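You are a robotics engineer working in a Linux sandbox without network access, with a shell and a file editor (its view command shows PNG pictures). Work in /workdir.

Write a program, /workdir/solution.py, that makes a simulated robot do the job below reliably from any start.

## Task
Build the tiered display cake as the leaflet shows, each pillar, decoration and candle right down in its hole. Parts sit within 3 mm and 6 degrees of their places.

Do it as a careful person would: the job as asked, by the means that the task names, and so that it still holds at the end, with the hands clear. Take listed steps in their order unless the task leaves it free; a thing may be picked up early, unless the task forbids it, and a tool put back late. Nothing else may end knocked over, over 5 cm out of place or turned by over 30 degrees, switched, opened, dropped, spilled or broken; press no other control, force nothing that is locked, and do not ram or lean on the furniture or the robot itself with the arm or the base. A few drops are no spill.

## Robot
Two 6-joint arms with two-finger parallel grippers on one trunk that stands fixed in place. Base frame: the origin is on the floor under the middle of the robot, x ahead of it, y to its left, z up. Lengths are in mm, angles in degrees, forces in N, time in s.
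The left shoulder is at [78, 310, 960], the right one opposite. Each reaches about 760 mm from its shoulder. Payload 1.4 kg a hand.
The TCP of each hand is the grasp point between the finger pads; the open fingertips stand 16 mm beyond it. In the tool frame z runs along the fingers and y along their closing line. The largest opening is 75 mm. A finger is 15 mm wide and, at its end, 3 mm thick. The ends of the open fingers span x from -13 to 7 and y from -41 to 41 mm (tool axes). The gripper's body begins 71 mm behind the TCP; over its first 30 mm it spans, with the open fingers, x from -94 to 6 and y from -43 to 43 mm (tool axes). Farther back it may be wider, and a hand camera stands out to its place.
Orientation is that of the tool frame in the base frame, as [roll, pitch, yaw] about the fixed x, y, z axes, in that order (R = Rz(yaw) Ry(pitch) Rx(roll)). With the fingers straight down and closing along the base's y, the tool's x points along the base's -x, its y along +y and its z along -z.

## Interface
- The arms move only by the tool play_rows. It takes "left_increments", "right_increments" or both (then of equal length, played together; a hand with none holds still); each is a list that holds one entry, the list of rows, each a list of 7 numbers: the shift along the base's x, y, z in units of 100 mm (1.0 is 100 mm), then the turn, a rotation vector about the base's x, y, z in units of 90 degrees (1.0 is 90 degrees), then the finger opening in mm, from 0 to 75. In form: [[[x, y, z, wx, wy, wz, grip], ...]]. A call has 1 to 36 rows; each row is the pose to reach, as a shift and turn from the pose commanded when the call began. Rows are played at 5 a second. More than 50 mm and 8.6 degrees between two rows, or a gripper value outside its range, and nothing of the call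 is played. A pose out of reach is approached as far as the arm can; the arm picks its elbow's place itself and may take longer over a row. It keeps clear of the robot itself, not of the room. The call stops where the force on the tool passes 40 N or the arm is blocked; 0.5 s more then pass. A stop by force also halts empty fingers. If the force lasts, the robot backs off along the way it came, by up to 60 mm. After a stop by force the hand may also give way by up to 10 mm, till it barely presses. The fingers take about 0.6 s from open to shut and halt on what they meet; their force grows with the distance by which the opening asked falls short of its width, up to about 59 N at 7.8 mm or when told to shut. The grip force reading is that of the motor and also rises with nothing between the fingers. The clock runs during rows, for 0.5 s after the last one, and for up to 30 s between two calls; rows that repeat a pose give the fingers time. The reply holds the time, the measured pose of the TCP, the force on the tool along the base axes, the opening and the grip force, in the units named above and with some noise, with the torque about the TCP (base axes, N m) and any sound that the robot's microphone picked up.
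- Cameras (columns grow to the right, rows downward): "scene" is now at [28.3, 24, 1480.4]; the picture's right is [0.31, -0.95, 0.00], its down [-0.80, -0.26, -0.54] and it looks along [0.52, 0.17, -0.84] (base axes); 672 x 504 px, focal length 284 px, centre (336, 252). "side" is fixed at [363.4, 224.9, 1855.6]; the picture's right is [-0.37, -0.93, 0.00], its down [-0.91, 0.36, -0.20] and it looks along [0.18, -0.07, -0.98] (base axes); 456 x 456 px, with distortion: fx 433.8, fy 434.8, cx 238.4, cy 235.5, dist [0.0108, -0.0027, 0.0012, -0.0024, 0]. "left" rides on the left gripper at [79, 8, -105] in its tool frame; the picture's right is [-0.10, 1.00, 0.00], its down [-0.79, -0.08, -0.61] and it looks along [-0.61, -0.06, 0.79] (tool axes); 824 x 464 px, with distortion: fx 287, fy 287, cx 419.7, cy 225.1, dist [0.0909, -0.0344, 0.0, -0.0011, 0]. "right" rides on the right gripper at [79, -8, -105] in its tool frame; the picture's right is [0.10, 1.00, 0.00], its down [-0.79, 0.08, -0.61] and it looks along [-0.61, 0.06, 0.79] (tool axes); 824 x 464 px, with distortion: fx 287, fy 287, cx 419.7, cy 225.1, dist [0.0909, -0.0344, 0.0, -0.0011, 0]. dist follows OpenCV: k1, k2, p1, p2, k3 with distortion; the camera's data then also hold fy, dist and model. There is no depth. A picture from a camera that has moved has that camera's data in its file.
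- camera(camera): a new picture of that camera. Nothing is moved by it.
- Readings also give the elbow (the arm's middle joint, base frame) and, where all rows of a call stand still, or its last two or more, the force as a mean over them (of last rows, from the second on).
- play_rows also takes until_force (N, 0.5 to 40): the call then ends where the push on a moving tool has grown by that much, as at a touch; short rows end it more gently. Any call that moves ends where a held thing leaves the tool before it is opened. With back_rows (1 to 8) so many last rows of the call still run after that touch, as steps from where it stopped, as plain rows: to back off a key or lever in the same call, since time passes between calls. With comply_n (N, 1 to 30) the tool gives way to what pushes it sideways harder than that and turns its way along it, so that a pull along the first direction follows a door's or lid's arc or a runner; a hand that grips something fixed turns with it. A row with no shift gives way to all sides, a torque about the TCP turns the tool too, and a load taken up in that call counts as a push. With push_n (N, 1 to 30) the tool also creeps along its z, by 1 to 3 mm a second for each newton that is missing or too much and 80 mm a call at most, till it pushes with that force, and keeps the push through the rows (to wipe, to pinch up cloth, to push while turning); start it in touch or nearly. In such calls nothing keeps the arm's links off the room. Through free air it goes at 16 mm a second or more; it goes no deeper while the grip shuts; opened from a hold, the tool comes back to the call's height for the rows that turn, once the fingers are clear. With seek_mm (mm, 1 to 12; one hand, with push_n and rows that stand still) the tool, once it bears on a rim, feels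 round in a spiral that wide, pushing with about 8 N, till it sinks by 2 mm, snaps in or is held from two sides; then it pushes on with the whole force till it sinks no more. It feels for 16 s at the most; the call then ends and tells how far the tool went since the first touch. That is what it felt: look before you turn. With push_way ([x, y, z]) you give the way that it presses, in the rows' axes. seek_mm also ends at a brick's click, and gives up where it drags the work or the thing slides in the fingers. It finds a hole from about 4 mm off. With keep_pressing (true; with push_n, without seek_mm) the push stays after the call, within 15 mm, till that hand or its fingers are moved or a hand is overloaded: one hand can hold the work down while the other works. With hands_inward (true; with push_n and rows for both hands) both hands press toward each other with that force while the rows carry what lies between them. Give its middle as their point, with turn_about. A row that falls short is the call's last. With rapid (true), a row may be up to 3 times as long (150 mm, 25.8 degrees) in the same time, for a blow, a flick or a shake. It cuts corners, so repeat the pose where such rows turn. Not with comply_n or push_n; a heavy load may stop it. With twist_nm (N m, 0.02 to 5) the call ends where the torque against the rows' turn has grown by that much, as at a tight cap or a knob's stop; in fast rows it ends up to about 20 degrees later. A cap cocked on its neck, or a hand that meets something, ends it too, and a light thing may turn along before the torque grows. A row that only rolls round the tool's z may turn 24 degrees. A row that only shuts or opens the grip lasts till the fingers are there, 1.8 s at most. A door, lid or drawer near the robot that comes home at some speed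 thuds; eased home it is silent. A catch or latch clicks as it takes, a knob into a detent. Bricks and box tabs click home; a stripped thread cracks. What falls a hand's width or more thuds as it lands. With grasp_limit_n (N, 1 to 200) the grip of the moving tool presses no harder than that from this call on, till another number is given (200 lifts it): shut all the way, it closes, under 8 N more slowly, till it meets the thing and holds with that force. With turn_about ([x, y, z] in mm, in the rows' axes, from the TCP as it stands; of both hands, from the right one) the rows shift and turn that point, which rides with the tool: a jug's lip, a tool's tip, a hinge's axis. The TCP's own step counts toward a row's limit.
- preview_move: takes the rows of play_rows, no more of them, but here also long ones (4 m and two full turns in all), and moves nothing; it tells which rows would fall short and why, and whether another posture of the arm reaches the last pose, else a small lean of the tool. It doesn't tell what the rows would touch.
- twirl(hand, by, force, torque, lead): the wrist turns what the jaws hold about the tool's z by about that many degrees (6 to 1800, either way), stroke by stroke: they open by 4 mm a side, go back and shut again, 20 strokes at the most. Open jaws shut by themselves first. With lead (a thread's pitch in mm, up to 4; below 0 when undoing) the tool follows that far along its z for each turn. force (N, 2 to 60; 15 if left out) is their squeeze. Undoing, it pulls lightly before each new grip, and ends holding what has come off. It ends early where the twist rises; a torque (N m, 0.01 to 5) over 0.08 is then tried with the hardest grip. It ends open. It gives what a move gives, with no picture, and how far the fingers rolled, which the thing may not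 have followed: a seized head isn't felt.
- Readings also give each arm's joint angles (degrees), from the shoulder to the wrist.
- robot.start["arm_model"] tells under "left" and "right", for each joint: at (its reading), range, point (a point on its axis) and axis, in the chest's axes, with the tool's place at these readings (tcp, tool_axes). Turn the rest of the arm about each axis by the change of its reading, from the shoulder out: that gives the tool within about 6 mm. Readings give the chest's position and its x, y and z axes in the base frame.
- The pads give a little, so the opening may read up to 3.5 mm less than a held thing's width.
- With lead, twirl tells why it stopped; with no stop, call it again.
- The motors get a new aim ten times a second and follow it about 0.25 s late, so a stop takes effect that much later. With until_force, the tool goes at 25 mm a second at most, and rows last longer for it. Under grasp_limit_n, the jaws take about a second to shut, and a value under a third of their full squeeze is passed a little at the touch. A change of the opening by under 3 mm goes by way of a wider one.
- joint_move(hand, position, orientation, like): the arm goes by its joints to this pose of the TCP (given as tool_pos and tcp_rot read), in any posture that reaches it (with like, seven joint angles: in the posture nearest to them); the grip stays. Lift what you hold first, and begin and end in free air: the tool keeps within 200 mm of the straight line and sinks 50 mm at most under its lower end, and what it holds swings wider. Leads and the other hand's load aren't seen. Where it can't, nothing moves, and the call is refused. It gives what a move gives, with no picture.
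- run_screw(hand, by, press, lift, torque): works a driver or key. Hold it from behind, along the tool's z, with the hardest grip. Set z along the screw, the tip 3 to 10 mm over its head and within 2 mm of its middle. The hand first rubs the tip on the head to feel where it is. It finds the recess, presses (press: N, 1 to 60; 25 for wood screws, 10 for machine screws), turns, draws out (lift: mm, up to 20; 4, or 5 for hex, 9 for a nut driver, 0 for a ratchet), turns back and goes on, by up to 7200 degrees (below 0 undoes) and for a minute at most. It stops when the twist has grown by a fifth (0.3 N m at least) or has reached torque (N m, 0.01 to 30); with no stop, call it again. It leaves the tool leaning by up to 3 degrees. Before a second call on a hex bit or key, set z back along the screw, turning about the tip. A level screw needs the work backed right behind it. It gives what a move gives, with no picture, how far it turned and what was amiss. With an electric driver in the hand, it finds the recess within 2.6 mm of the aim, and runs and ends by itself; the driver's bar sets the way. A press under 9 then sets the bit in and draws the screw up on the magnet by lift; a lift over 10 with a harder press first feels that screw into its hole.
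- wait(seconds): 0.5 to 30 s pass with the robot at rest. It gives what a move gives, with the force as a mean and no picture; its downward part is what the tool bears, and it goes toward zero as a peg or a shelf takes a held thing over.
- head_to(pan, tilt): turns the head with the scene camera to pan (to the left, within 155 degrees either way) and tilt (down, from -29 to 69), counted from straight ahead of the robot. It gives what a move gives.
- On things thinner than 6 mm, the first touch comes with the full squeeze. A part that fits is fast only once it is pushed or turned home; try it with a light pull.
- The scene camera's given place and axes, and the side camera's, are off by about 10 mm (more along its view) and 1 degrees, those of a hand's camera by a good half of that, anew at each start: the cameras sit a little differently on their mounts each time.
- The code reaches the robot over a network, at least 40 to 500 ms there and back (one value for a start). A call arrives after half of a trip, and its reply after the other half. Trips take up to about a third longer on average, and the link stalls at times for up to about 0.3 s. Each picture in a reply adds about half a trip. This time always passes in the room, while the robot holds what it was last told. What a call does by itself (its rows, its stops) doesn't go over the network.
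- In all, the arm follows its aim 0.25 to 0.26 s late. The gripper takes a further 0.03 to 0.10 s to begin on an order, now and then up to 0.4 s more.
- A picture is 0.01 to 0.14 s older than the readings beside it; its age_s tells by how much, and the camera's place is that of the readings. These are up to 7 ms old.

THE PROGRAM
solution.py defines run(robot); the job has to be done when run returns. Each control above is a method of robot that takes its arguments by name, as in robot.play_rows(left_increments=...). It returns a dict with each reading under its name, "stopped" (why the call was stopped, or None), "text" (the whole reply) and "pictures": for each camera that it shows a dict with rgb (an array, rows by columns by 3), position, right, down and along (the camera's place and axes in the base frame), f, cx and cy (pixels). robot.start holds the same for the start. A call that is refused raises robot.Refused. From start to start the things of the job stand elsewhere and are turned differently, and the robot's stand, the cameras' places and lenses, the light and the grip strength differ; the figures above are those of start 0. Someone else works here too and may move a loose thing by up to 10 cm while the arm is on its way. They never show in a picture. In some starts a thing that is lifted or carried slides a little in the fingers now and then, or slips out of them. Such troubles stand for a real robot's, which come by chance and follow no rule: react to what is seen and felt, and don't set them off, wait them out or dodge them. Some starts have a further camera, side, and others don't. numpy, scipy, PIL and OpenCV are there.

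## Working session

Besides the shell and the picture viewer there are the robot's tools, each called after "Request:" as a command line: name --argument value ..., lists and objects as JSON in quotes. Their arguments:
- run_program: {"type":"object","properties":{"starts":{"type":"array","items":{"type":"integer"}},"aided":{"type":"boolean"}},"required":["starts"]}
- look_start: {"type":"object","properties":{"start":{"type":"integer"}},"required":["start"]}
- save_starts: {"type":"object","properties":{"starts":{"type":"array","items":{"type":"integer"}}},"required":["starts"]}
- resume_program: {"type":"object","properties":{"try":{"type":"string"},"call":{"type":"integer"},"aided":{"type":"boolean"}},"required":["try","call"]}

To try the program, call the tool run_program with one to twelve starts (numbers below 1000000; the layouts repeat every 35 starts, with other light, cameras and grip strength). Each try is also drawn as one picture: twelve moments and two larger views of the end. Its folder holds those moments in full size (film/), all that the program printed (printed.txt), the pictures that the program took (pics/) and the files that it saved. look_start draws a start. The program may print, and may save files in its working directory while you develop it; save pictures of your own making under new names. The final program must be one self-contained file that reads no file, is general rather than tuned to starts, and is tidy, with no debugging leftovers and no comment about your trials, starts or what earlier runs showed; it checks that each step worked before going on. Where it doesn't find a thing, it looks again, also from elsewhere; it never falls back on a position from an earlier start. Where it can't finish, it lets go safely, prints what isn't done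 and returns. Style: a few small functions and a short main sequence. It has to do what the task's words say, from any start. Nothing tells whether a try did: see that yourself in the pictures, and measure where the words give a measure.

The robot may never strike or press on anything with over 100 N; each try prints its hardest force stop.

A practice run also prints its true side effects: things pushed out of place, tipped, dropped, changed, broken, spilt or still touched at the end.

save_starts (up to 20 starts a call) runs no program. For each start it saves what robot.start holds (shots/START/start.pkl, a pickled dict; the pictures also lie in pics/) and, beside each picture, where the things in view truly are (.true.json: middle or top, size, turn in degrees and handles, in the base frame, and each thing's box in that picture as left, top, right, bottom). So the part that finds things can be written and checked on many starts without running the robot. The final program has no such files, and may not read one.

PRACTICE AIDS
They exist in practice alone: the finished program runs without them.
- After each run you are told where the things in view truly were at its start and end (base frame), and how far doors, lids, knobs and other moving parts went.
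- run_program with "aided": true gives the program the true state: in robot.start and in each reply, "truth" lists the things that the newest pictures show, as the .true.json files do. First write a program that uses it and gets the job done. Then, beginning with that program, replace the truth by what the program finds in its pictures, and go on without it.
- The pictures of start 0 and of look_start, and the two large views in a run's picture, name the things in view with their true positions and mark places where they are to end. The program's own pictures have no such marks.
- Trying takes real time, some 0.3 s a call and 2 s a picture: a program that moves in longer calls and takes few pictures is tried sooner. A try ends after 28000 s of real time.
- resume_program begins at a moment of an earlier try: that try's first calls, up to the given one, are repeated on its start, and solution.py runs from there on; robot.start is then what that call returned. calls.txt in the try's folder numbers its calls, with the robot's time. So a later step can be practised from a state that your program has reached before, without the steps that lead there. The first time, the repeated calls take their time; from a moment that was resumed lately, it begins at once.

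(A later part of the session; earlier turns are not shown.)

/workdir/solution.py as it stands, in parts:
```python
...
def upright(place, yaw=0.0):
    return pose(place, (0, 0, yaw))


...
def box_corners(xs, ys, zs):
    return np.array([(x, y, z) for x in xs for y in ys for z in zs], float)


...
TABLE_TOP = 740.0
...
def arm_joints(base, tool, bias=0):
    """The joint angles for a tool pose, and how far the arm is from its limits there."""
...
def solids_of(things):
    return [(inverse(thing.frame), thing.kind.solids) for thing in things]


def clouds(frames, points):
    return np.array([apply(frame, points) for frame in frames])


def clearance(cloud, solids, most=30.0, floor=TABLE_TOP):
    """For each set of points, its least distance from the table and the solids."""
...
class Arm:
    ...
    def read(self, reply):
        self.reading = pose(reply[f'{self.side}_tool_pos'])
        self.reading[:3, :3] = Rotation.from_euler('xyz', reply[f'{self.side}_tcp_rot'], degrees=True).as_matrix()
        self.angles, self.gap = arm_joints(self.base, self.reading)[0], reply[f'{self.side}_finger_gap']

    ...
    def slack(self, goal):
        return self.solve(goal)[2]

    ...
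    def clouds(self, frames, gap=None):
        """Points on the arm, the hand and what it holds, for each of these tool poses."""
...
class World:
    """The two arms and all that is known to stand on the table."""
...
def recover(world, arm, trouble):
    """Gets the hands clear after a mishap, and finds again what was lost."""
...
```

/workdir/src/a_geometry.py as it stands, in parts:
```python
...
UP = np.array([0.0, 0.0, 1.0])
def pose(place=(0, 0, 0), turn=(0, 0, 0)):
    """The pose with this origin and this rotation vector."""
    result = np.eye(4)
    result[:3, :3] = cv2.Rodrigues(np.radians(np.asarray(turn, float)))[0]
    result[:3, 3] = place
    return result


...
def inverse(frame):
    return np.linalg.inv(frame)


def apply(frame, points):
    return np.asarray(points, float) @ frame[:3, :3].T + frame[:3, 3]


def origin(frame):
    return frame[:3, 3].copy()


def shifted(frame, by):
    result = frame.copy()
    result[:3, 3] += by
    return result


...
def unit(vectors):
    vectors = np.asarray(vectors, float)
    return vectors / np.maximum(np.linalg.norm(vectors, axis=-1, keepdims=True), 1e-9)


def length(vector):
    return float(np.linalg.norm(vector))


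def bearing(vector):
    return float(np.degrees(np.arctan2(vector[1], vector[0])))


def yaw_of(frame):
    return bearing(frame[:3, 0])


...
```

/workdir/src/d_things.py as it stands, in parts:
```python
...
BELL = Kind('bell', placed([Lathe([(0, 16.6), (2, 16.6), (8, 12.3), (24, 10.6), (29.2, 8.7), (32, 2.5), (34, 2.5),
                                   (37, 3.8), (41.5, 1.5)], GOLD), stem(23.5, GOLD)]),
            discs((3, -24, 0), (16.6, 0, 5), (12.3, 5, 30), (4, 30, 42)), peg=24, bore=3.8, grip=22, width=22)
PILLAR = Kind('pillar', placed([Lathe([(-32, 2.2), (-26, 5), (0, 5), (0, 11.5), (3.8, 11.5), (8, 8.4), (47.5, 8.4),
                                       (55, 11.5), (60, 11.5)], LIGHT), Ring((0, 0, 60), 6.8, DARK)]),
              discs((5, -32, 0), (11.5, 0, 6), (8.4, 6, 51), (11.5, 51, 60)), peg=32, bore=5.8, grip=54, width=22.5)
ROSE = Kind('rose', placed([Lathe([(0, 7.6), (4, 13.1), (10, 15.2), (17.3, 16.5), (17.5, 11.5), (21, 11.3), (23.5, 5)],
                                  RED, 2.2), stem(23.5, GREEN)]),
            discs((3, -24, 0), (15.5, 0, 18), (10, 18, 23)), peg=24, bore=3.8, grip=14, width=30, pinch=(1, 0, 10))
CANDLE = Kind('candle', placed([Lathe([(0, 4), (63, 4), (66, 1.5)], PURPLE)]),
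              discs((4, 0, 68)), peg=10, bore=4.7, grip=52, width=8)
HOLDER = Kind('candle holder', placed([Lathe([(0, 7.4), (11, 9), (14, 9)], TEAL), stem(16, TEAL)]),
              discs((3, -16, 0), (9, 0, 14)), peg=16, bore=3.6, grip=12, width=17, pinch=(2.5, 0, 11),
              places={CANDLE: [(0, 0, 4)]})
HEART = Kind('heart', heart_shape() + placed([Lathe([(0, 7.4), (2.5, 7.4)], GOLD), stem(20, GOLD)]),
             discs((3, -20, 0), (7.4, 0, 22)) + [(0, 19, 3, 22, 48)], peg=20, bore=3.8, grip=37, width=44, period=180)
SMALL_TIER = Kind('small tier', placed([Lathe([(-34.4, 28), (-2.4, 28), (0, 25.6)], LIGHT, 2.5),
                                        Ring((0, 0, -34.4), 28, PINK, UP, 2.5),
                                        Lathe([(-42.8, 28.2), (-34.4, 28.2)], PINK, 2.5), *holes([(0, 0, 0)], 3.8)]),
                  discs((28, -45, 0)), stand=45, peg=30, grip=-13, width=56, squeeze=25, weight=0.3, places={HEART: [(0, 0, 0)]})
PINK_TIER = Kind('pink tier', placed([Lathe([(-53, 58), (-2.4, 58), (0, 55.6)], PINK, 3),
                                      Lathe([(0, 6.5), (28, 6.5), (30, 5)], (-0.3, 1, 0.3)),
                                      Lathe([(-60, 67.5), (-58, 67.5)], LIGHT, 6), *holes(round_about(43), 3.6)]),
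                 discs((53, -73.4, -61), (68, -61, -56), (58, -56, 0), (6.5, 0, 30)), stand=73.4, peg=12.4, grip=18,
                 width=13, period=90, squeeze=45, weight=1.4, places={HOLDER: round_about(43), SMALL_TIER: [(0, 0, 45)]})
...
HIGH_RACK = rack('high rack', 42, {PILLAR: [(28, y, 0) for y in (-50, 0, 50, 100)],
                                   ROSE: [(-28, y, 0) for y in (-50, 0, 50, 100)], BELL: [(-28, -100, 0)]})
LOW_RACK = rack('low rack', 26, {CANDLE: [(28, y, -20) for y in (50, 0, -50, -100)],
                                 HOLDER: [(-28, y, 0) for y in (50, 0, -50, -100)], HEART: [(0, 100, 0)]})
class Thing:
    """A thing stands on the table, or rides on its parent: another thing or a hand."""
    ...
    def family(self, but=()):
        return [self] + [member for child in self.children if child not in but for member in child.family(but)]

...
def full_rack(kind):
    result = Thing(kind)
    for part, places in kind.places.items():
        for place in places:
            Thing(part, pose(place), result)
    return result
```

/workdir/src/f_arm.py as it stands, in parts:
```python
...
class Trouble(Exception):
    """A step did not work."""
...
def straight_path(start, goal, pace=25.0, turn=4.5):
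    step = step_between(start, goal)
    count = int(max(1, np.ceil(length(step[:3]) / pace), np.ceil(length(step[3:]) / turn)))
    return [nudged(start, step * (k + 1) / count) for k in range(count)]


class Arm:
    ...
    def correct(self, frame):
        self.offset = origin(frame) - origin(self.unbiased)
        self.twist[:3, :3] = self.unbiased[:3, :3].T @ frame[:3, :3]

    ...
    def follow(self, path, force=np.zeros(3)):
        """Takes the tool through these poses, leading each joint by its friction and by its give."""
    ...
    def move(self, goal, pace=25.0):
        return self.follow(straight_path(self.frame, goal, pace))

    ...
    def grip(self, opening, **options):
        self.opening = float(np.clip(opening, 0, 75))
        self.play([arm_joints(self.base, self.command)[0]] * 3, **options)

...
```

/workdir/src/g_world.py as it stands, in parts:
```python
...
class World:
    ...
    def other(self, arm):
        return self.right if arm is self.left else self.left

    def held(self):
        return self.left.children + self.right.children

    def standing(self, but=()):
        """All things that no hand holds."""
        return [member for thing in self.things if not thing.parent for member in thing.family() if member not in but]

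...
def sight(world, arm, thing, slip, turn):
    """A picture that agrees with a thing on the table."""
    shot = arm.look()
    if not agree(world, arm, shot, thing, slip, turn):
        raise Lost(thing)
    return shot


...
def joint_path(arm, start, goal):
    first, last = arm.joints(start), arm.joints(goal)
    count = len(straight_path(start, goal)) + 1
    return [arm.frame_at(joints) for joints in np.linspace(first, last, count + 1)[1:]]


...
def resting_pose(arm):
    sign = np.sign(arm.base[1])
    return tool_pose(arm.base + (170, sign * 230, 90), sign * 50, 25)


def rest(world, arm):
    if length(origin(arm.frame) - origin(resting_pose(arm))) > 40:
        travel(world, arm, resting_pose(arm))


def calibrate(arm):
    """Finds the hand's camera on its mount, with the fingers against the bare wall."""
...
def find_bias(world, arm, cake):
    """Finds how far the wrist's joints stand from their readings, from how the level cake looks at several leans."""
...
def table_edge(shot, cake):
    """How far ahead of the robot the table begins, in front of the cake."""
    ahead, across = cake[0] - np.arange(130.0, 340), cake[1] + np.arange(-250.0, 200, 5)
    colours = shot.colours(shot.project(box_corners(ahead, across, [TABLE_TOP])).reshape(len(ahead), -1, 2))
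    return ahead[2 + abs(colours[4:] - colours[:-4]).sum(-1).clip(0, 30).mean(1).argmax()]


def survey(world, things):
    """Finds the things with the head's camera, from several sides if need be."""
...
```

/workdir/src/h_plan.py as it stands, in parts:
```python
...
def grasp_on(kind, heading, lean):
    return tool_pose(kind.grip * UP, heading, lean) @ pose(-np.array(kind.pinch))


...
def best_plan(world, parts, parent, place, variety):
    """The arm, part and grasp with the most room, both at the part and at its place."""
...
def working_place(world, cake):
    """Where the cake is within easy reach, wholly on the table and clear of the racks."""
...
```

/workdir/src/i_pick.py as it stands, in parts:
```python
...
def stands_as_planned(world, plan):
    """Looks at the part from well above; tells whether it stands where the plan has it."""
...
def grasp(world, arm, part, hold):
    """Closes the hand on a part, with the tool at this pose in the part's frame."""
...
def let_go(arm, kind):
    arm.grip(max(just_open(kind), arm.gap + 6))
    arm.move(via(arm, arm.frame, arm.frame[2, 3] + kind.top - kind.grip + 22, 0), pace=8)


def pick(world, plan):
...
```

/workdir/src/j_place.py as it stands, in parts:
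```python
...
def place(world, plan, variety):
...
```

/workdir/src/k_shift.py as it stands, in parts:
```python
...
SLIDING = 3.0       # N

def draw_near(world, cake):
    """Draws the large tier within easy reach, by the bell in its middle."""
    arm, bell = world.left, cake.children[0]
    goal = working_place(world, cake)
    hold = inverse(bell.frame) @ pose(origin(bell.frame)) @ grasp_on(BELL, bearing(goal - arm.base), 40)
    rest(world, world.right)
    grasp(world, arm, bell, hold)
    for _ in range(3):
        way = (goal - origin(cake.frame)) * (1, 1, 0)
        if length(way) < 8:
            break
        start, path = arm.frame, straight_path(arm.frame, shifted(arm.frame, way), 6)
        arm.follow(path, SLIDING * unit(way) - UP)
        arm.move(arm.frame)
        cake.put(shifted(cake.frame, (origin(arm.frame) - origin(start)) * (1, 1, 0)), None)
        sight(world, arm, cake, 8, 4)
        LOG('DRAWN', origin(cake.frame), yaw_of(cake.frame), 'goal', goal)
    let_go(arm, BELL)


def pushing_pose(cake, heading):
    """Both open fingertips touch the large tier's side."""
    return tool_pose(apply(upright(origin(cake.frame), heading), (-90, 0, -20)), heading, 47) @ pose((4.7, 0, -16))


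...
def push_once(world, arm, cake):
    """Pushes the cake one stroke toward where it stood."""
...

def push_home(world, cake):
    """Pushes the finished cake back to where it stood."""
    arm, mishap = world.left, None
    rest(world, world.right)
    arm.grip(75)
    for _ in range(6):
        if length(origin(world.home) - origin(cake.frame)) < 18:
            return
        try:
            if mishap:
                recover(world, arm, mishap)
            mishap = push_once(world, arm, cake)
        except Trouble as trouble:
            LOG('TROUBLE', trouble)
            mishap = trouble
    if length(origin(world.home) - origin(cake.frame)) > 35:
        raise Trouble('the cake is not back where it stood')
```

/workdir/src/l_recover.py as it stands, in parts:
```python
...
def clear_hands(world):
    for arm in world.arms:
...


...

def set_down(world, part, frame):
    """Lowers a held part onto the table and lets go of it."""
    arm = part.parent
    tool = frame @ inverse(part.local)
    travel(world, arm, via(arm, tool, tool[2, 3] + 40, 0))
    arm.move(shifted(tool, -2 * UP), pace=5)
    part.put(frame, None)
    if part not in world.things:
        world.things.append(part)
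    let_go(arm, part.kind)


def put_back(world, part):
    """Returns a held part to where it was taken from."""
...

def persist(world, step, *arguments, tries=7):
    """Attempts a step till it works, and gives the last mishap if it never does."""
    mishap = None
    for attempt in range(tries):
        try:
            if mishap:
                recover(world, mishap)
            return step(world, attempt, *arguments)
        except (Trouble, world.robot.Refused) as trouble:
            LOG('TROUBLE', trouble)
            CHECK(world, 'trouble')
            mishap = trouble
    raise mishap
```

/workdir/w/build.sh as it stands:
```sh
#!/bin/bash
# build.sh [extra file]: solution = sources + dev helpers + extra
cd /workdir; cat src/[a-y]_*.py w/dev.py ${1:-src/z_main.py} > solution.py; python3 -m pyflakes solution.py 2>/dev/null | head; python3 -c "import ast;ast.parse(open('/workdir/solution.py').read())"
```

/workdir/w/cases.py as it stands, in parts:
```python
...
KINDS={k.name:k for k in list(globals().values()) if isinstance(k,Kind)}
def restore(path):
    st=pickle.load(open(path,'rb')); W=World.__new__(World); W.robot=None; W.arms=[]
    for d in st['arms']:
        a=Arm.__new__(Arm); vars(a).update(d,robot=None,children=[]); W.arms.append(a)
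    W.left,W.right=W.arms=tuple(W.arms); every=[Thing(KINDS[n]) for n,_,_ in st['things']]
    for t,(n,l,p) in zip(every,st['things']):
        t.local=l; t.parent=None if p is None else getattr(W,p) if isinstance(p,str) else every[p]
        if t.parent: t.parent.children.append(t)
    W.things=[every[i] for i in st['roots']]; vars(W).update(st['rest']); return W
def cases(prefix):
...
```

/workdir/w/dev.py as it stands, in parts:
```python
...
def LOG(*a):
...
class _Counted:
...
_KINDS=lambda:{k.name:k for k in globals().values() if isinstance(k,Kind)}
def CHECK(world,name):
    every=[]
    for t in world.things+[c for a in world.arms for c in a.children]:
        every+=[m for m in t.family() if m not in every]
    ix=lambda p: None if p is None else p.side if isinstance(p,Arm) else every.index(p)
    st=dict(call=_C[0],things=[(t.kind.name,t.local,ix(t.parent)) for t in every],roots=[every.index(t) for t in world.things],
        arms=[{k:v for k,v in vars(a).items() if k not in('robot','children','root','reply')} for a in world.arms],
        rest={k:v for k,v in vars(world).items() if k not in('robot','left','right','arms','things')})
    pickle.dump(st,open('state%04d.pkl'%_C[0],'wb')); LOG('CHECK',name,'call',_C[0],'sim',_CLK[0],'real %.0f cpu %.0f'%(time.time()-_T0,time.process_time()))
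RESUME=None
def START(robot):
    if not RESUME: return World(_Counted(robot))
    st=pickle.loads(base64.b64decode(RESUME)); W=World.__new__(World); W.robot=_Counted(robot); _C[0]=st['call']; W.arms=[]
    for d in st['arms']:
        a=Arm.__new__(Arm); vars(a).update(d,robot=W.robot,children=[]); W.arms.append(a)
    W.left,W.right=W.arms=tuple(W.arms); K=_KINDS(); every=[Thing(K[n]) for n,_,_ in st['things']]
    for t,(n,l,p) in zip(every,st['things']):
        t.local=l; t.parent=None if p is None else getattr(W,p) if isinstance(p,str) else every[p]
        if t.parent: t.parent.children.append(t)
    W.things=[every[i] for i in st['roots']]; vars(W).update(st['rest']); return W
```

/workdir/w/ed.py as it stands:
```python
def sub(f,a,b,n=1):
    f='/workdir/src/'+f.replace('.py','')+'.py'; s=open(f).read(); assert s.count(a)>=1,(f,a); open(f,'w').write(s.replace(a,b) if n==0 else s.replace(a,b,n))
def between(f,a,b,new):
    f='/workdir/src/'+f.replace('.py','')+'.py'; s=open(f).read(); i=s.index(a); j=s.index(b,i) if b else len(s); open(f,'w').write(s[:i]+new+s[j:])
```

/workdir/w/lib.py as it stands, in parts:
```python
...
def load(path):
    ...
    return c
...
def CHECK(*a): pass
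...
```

```bash
cd /workdir/w; cat > t.py <<'E'
from ed import *
between('k_shift','def draw_near','def pushing_pose','''def draw_near(world, attempt):
    """Draws the large tier within easy reach, by the bell in its middle."""
    arm, cake, bell = world.left, world.cake, world.cake.children[0]
    goal = working_place(world, cake)
    hold = inverse(bell.frame) @ pose(origin(bell.frame)) @ grasp_on(BELL, bearing(goal - arm.base), 40 + 2 * attempt)
    rest(world, world.right)
    grasp(world, arm, bell, hold)
    try:
        for _ in range(3):
            way, start = (goal - origin(cake.frame)) * (1, 1, 0), arm.frame
            if length(way) < 8:
                break
            arm.follow(straight_path(start, shifted(start, way), 6), SLIDING * unit(way) - UP)
            arm.move(arm.frame)
            cake.correct(shifted(cake.frame, (origin(arm.frame) - origin(start)) * (1, 1, 0)))
            sight(world, arm, cake, 8, 4)
            LOG('DRAWN', origin(cake.frame), yaw_of(cake.frame), 'goal', goal)
    finally:
        let_go(arm, BELL)
    if length(goal - origin(cake.frame)) > 20:
        raise Trouble('the large tier could not be drawn near')


''')
between('k_shift','def push_home',None,'''def push_home(world, attempt):
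    """Pushes the finished cake back to where it stood."""
    rest(world, world.right)
    world.left.grip(75)
    for _ in range(4):
        if length(origin(world.home) - origin(world.cake.frame)) < 18 + 5 * attempt:
            return
        push_once(world, world.left, world.cake)
    raise Trouble('the cake is not back where it stood')

''')
open('../src/z_main.py','w').write('''
# ---------------------------------------------------------------- the job

LEAFLET = {BELL: 1, PILLAR: 4, ROSE: 4, PINK_TIER: 1, SMALL_TIER: 1, HOLDER: 4, CANDLE: 4, HEART: 1}


def prepare(world, attempt):
    for arm in world.arms:
        calibrate(arm)
        arm.follow(joint_path(arm, arm.frame, resting_pose(arm)))
    world.things = []
    things = [world.cake, Thing(PINK_TIER), Thing(SMALL_TIER), full_rack(HIGH_RACK), full_rack(LOW_RACK)]
    world.table_edge = table_edge(survey(world, things), origin(world.cake.frame))
    LOG('SURVEY', *[np.r_[origin(t.frame)[:2], yaw_of(t.frame)] for t in things], world.table_edge)
    for arm in (world.right, world.left):
        rest(world, world.other(arm))
        find_bias(world, arm, world.cake)
    world.home = world.cake.frame


def occupants(parent, kind, spot):
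    return [child for child in parent.children if child.kind is kind and length(origin(child.local)[:2] - spot[:2]) < 15]


def empty_places(world, kind):
    """The places on the cake that still lack a part of this kind, the farthest first."""
    places = [(parent, spot) for parent in world.cake.family() for spot in parent.kind.places.get(kind, ())
              if not occupants(parent, kind, spot)]
    return sorted(places, key=lambda place: -length(apply(place[0].frame, place[1]) - world.left.base))


def fetch(world, kind, parent, spot, variety):
    """Picks up a part for this place; one that sits badly there is taken out again."""
    parts = occupants(parent, kind, spot) or [thing for thing in world.standing()
                                              if thing.kind is kind and thing.root is not world.cake]
    if not parts:
        raise Trouble(f'no {kind.name} is left')
    for _ in range(2):
        world.plan = plan = best_plan(world, parts, parent, spot, variety)
        LOG('PLAN', kind.name, plan.arm.side, np.array(plan.note), origin(plan.part.frame))
        if plan.room < -3:
            raise Trouble(f'the hand has no room to put in a {kind.name}')
        if stands_as_planned(world, plan):
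            break
    pick(world, plan)


def install(world, attempt, kind, parent, spot):
    """Takes a part to its place; after two misses it is put back and taken anew."""
    variety = min(attempt / 2, 2)
    if world.held() and attempt % 2 == 0:
        put_back(world, world.plan.part)
    if not world.held():
        fetch(world, kind, parent, spot, variety)
    place(world, world.plan, variety)


def build(world):
    if not world.things:
        persist(world, prepare, tries=2)
        CHECK(world, 'prepared')
    for kind in LEAFLET:
        for parent, spot in empty_places(world, kind):
            persist(world, install, kind, parent, spot)
            CHECK(world, kind.name)
            if kind is BELL:
                persist(world, draw_near)
                CHECK(world, 'drawn')
    persist(world, push_home, tries=3)


def finish(world, attempt):
    """Lets go of whatever is still held, and takes both hands away."""
    for part in world.held():
        if attempt < 2:
            put_back(world, part)
        else:
            set_down(world, part, free_spot(world, part))
    clear_hands(world)


def run(robot):
    world = START(robot)
    for job in (build, lambda world: persist(world, finish, tries=4)):
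        try:
            job(world)
        except (Trouble, robot.Refused) as trouble:
            LOG('TROUBLE final', trouble)
            print('Not done:', trouble)
    CHECK(world, 'END')
    for kind, count in LEAFLET.items():
        missing = count - sum(thing.kind is kind for thing in world.cake.family())
        if missing:
            print(f'Not on the cake: {missing} x {kind.name}')
''')
E
python3 t.py
```

```text
(no output)
```

```bash
cd /workdir/w; cat > t.py <<'E'
from ed import *
between('z_main','def build',None,'''def build(world):
    """Follows the leaflet; tells whether it came to its end."""
    for kind in LEAFLET:
        for parent, spot in empty_places(world, kind):
            if not persist(world, install, kind, parent, spot):
                return False
            CHECK(world, kind.name)
            if kind is BELL:
                persist(world, draw_near)
                CHECK(world, 'drawn')
    return True


def finish(world, attempt):
    """Lets go of whatever is still held, and takes both hands away."""
    for part in world.held():
        if attempt < 2:
            put_back(world, part)
        else:
            set_down(world, part, free_spot(world, part))
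    clear_hands(world)


def report(world):
    for kind, count in LEAFLET.items():
        missing = count - sum(thing.kind is kind for thing in world.cake.family())
        if missing:
            print(f'Not on the cake: {missing} x {kind.name}')


def run(robot):
    world = START(robot)
    if (world.things or persist(world, prepare, tries=2)) and build(world):
        persist(world, push_home, tries=3)
    persist(world, finish, tries=4)
    report(world)
    CHECK(world, 'END')
''')
sub('z_main','''    world.home = world.cake.frame
''','''    world.home = world.cake.frame
    CHECK(world, 'prepared')
''')
between('l_recover','def persist',None,'''def persist(world, step, *arguments, tries=7):
    """Attempts a step, recovering from each mishap; tells whether it worked."""
    mishap = None
    for attempt in range(tries):
        try:
            if mishap:
                recover(world, mishap)
            step(world, attempt, *arguments)
            return True
        except (Trouble, world.robot.Refused) as trouble:
            LOG('TROUBLE', trouble)
            CHECK(world, 'trouble')
            mishap = trouble
    print('Not done:', mishap)
    return False

''')
sub('l_recover','def set_down','''def free_spot(world, part):
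    """A pose on the table for a held part, where it and the hand are clear of all else."""
    arm, hold = part.parent, inverse(part.local)
    places = box_corners(world.table_edge + np.arange(80, 400, 40), np.arange(-200, 600, 40), [TABLE_TOP - part.kind.bottom])
    frames = [upright(place, bearing(place - arm.base) - bearing(hold[:3, 2])) for place in places]
    room = clearance(arm.clouds([frame @ hold for frame in frames]), solids_of(world.standing()), 60, floor=0)
    return frames[np.minimum(room, [arm.slack(frame @ hold) for frame in frames]).argmax()]


def set_down''')
E
python3 t.py
python3 - <<'E'
import re
s=open('/workdir/w/dev.py').read()
a=s.index('def CHECK'); 
s=s[:a]+'''def CHECK(world,name):
    keep=[world.robot]+[getattr(a,'reply',None) for a in world.arms]
    class P(pickle.Pickler):
        def persistent_id(s,o):
            if isinstance(o,Kind): return ('kind',o.name)
            if o is world.robot: return ('robot',)
            if isinstance(o,type) and o.__name__ in ('World','Arm','Thing','Plan'): return ('class',o.__name__)
    for a in world.arms: vars(a).pop('reply',None)
    P(open('state%04d.pkl'%_C[0],'wb')).dump((_C[0],world)); LOG('CHECK',name,'call',_C[0],'sim',_CLK[0],'real %.0f cpu %.0f'%(time.time()-_T0,time.process_time()))
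    for a,r in zip(world.arms,keep[1:]): a.reply=r
RESUME=None
def START(robot):
    robot=_Counted(robot)
    if not RESUME: return World(robot)
    import io
    class U(pickle.Unpickler):
        def persistent_load(s,i): return robot if i[0]=='robot' else _KINDS()[i[1]] if i[0]=='kind' else globals()[i[1]]
    _C[0],W=U(io.BytesIO(base64.b64decode(RESUME))).load(); return W
'''
open('/workdir/w/dev.py','w').write(s)
s=open('/workdir/w/cases.py').read()
s=s.replace("def restore(path):\n    st=pickle.load(open(path,'rb'));","""def restore(path):
    class U(pickle.Unpickler):
        def persistent_load(s,i): return None if i[0]=='robot' else KINDS[i[1]] if i[0]=='kind' else globals()[i[1]]
    st=U(open(path,'rb')).load()
    if isinstance(st,tuple): return st[1]
    for d in st['arms']: d.update(bias=np.zeros(6),angles=arm_joints(d['base'],d['reading'])[0])
   """)
open('/workdir/w/cases.py','w').write(s)
E
cd ..; w/build.sh; time python3 w/dry.py solution.py 7; grep -E "TROUB|CHECK|PUSHED|DRAWN" /tmp/dry/log.txt; cd w; python3 -c "
from cases import *
W=restore(sorted(glob.glob('/tmp/dry/state*'))[-1]); print(len(W.cake.family()), W.left.frame)"
```

```text
calls 406 cpu 172
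CHECK prepared call 23 sim 13 real 1 cpu 2
CHECK bell call 53 sim 29 real 6 cpu 7
DRAWN [429.7 184.4 822.0] 0.00 goal [455.0 180.0 822.0]
DRAWN [472.7 176.7 822.0] 0.00 goal [455.0 180.0 822.0]
DRAWN [429.2 186.0 822.0] 0.00 goal [455.0 180.0 822.0]
TROUBLE the large tier could not be drawn near
CHECK trouble call 72 sim 43 real 7 cpu 8
DRAWN [468.8 170.4 822.0] 0.00 goal [455.0 176.0 822.0]
DRAWN [432.3 184.5 822.0] 0.00 goal [455.0 176.0 822.0]
DRAWN [469.9 170.3 822.0] 0.00 goal [455.0 176.0 822.0]
CHECK drawn call 92 sim 58 real 8 cpu 9
CHECK pillar call 122 sim 74 real 16 cpu 17
CHECK pillar call 153 sim 91 real 23 cpu 24
CHECK pillar call 185 sim 109 real 30 cpu 32
CHECK pillar call 217 sim 127 real 37 cpu 38
CHECK rose call 248 sim 144 real 46 cpu 48
CHECK rose call 280 sim 162 real 56 cpu 58
CHECK rose call 313 sim 181 real 64 cpu 66
CHECK rose call 346 sim 200 real 71 cpu 74
CHECK pink tier call 379 sim 219 real 77 cpu 79
CHECK small tier call 411 sim 237 real 84 cpu 86
CHECK candle holder call 443 sim 255 real 95 cpu 97
CHECK candle holder call 475 sim 273 real 105 cpu 107
CHECK candle holder call 506 sim 290 real 113 cpu 116
CHECK candle holder call 538 sim 308 real 122 cpu 125
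CHECK candle call 570 sim 326 real 132 cpu 135
CHECK candle call 601 sim 343 real 141 cpu 144
CHECK candle call 632 sim 360 real 151 cpu 154
CHECK candle call 663 sim 377 real 158 cpu 161
CHECK heart call 694 sim 394 real 169 cpu 172
PUSHED -30.00 [545.1 145.8 822.0] 0.00 home [565.0 170.0 822.0] 0.00
PUSHED 40.00 [574.3 181.3 822.0] 0.00 home [565.0 170.0 822.0] 0.00
CHECK END call 710 sim 406 real 172 cpu 176
21 [[  -0.58   -0.77    0.27  229.99]
 [  -0.69    0.64    0.32  529.99]
 [  -0.42   -0.     -0.91 1050.01]
 [   0.      0.      0.      1.  ]]
real	2m53.099s
user	2m54.813s
sys	0m0.872s
```

```bash
cd /workdir; w/build.sh
```

```text
(no output)
```

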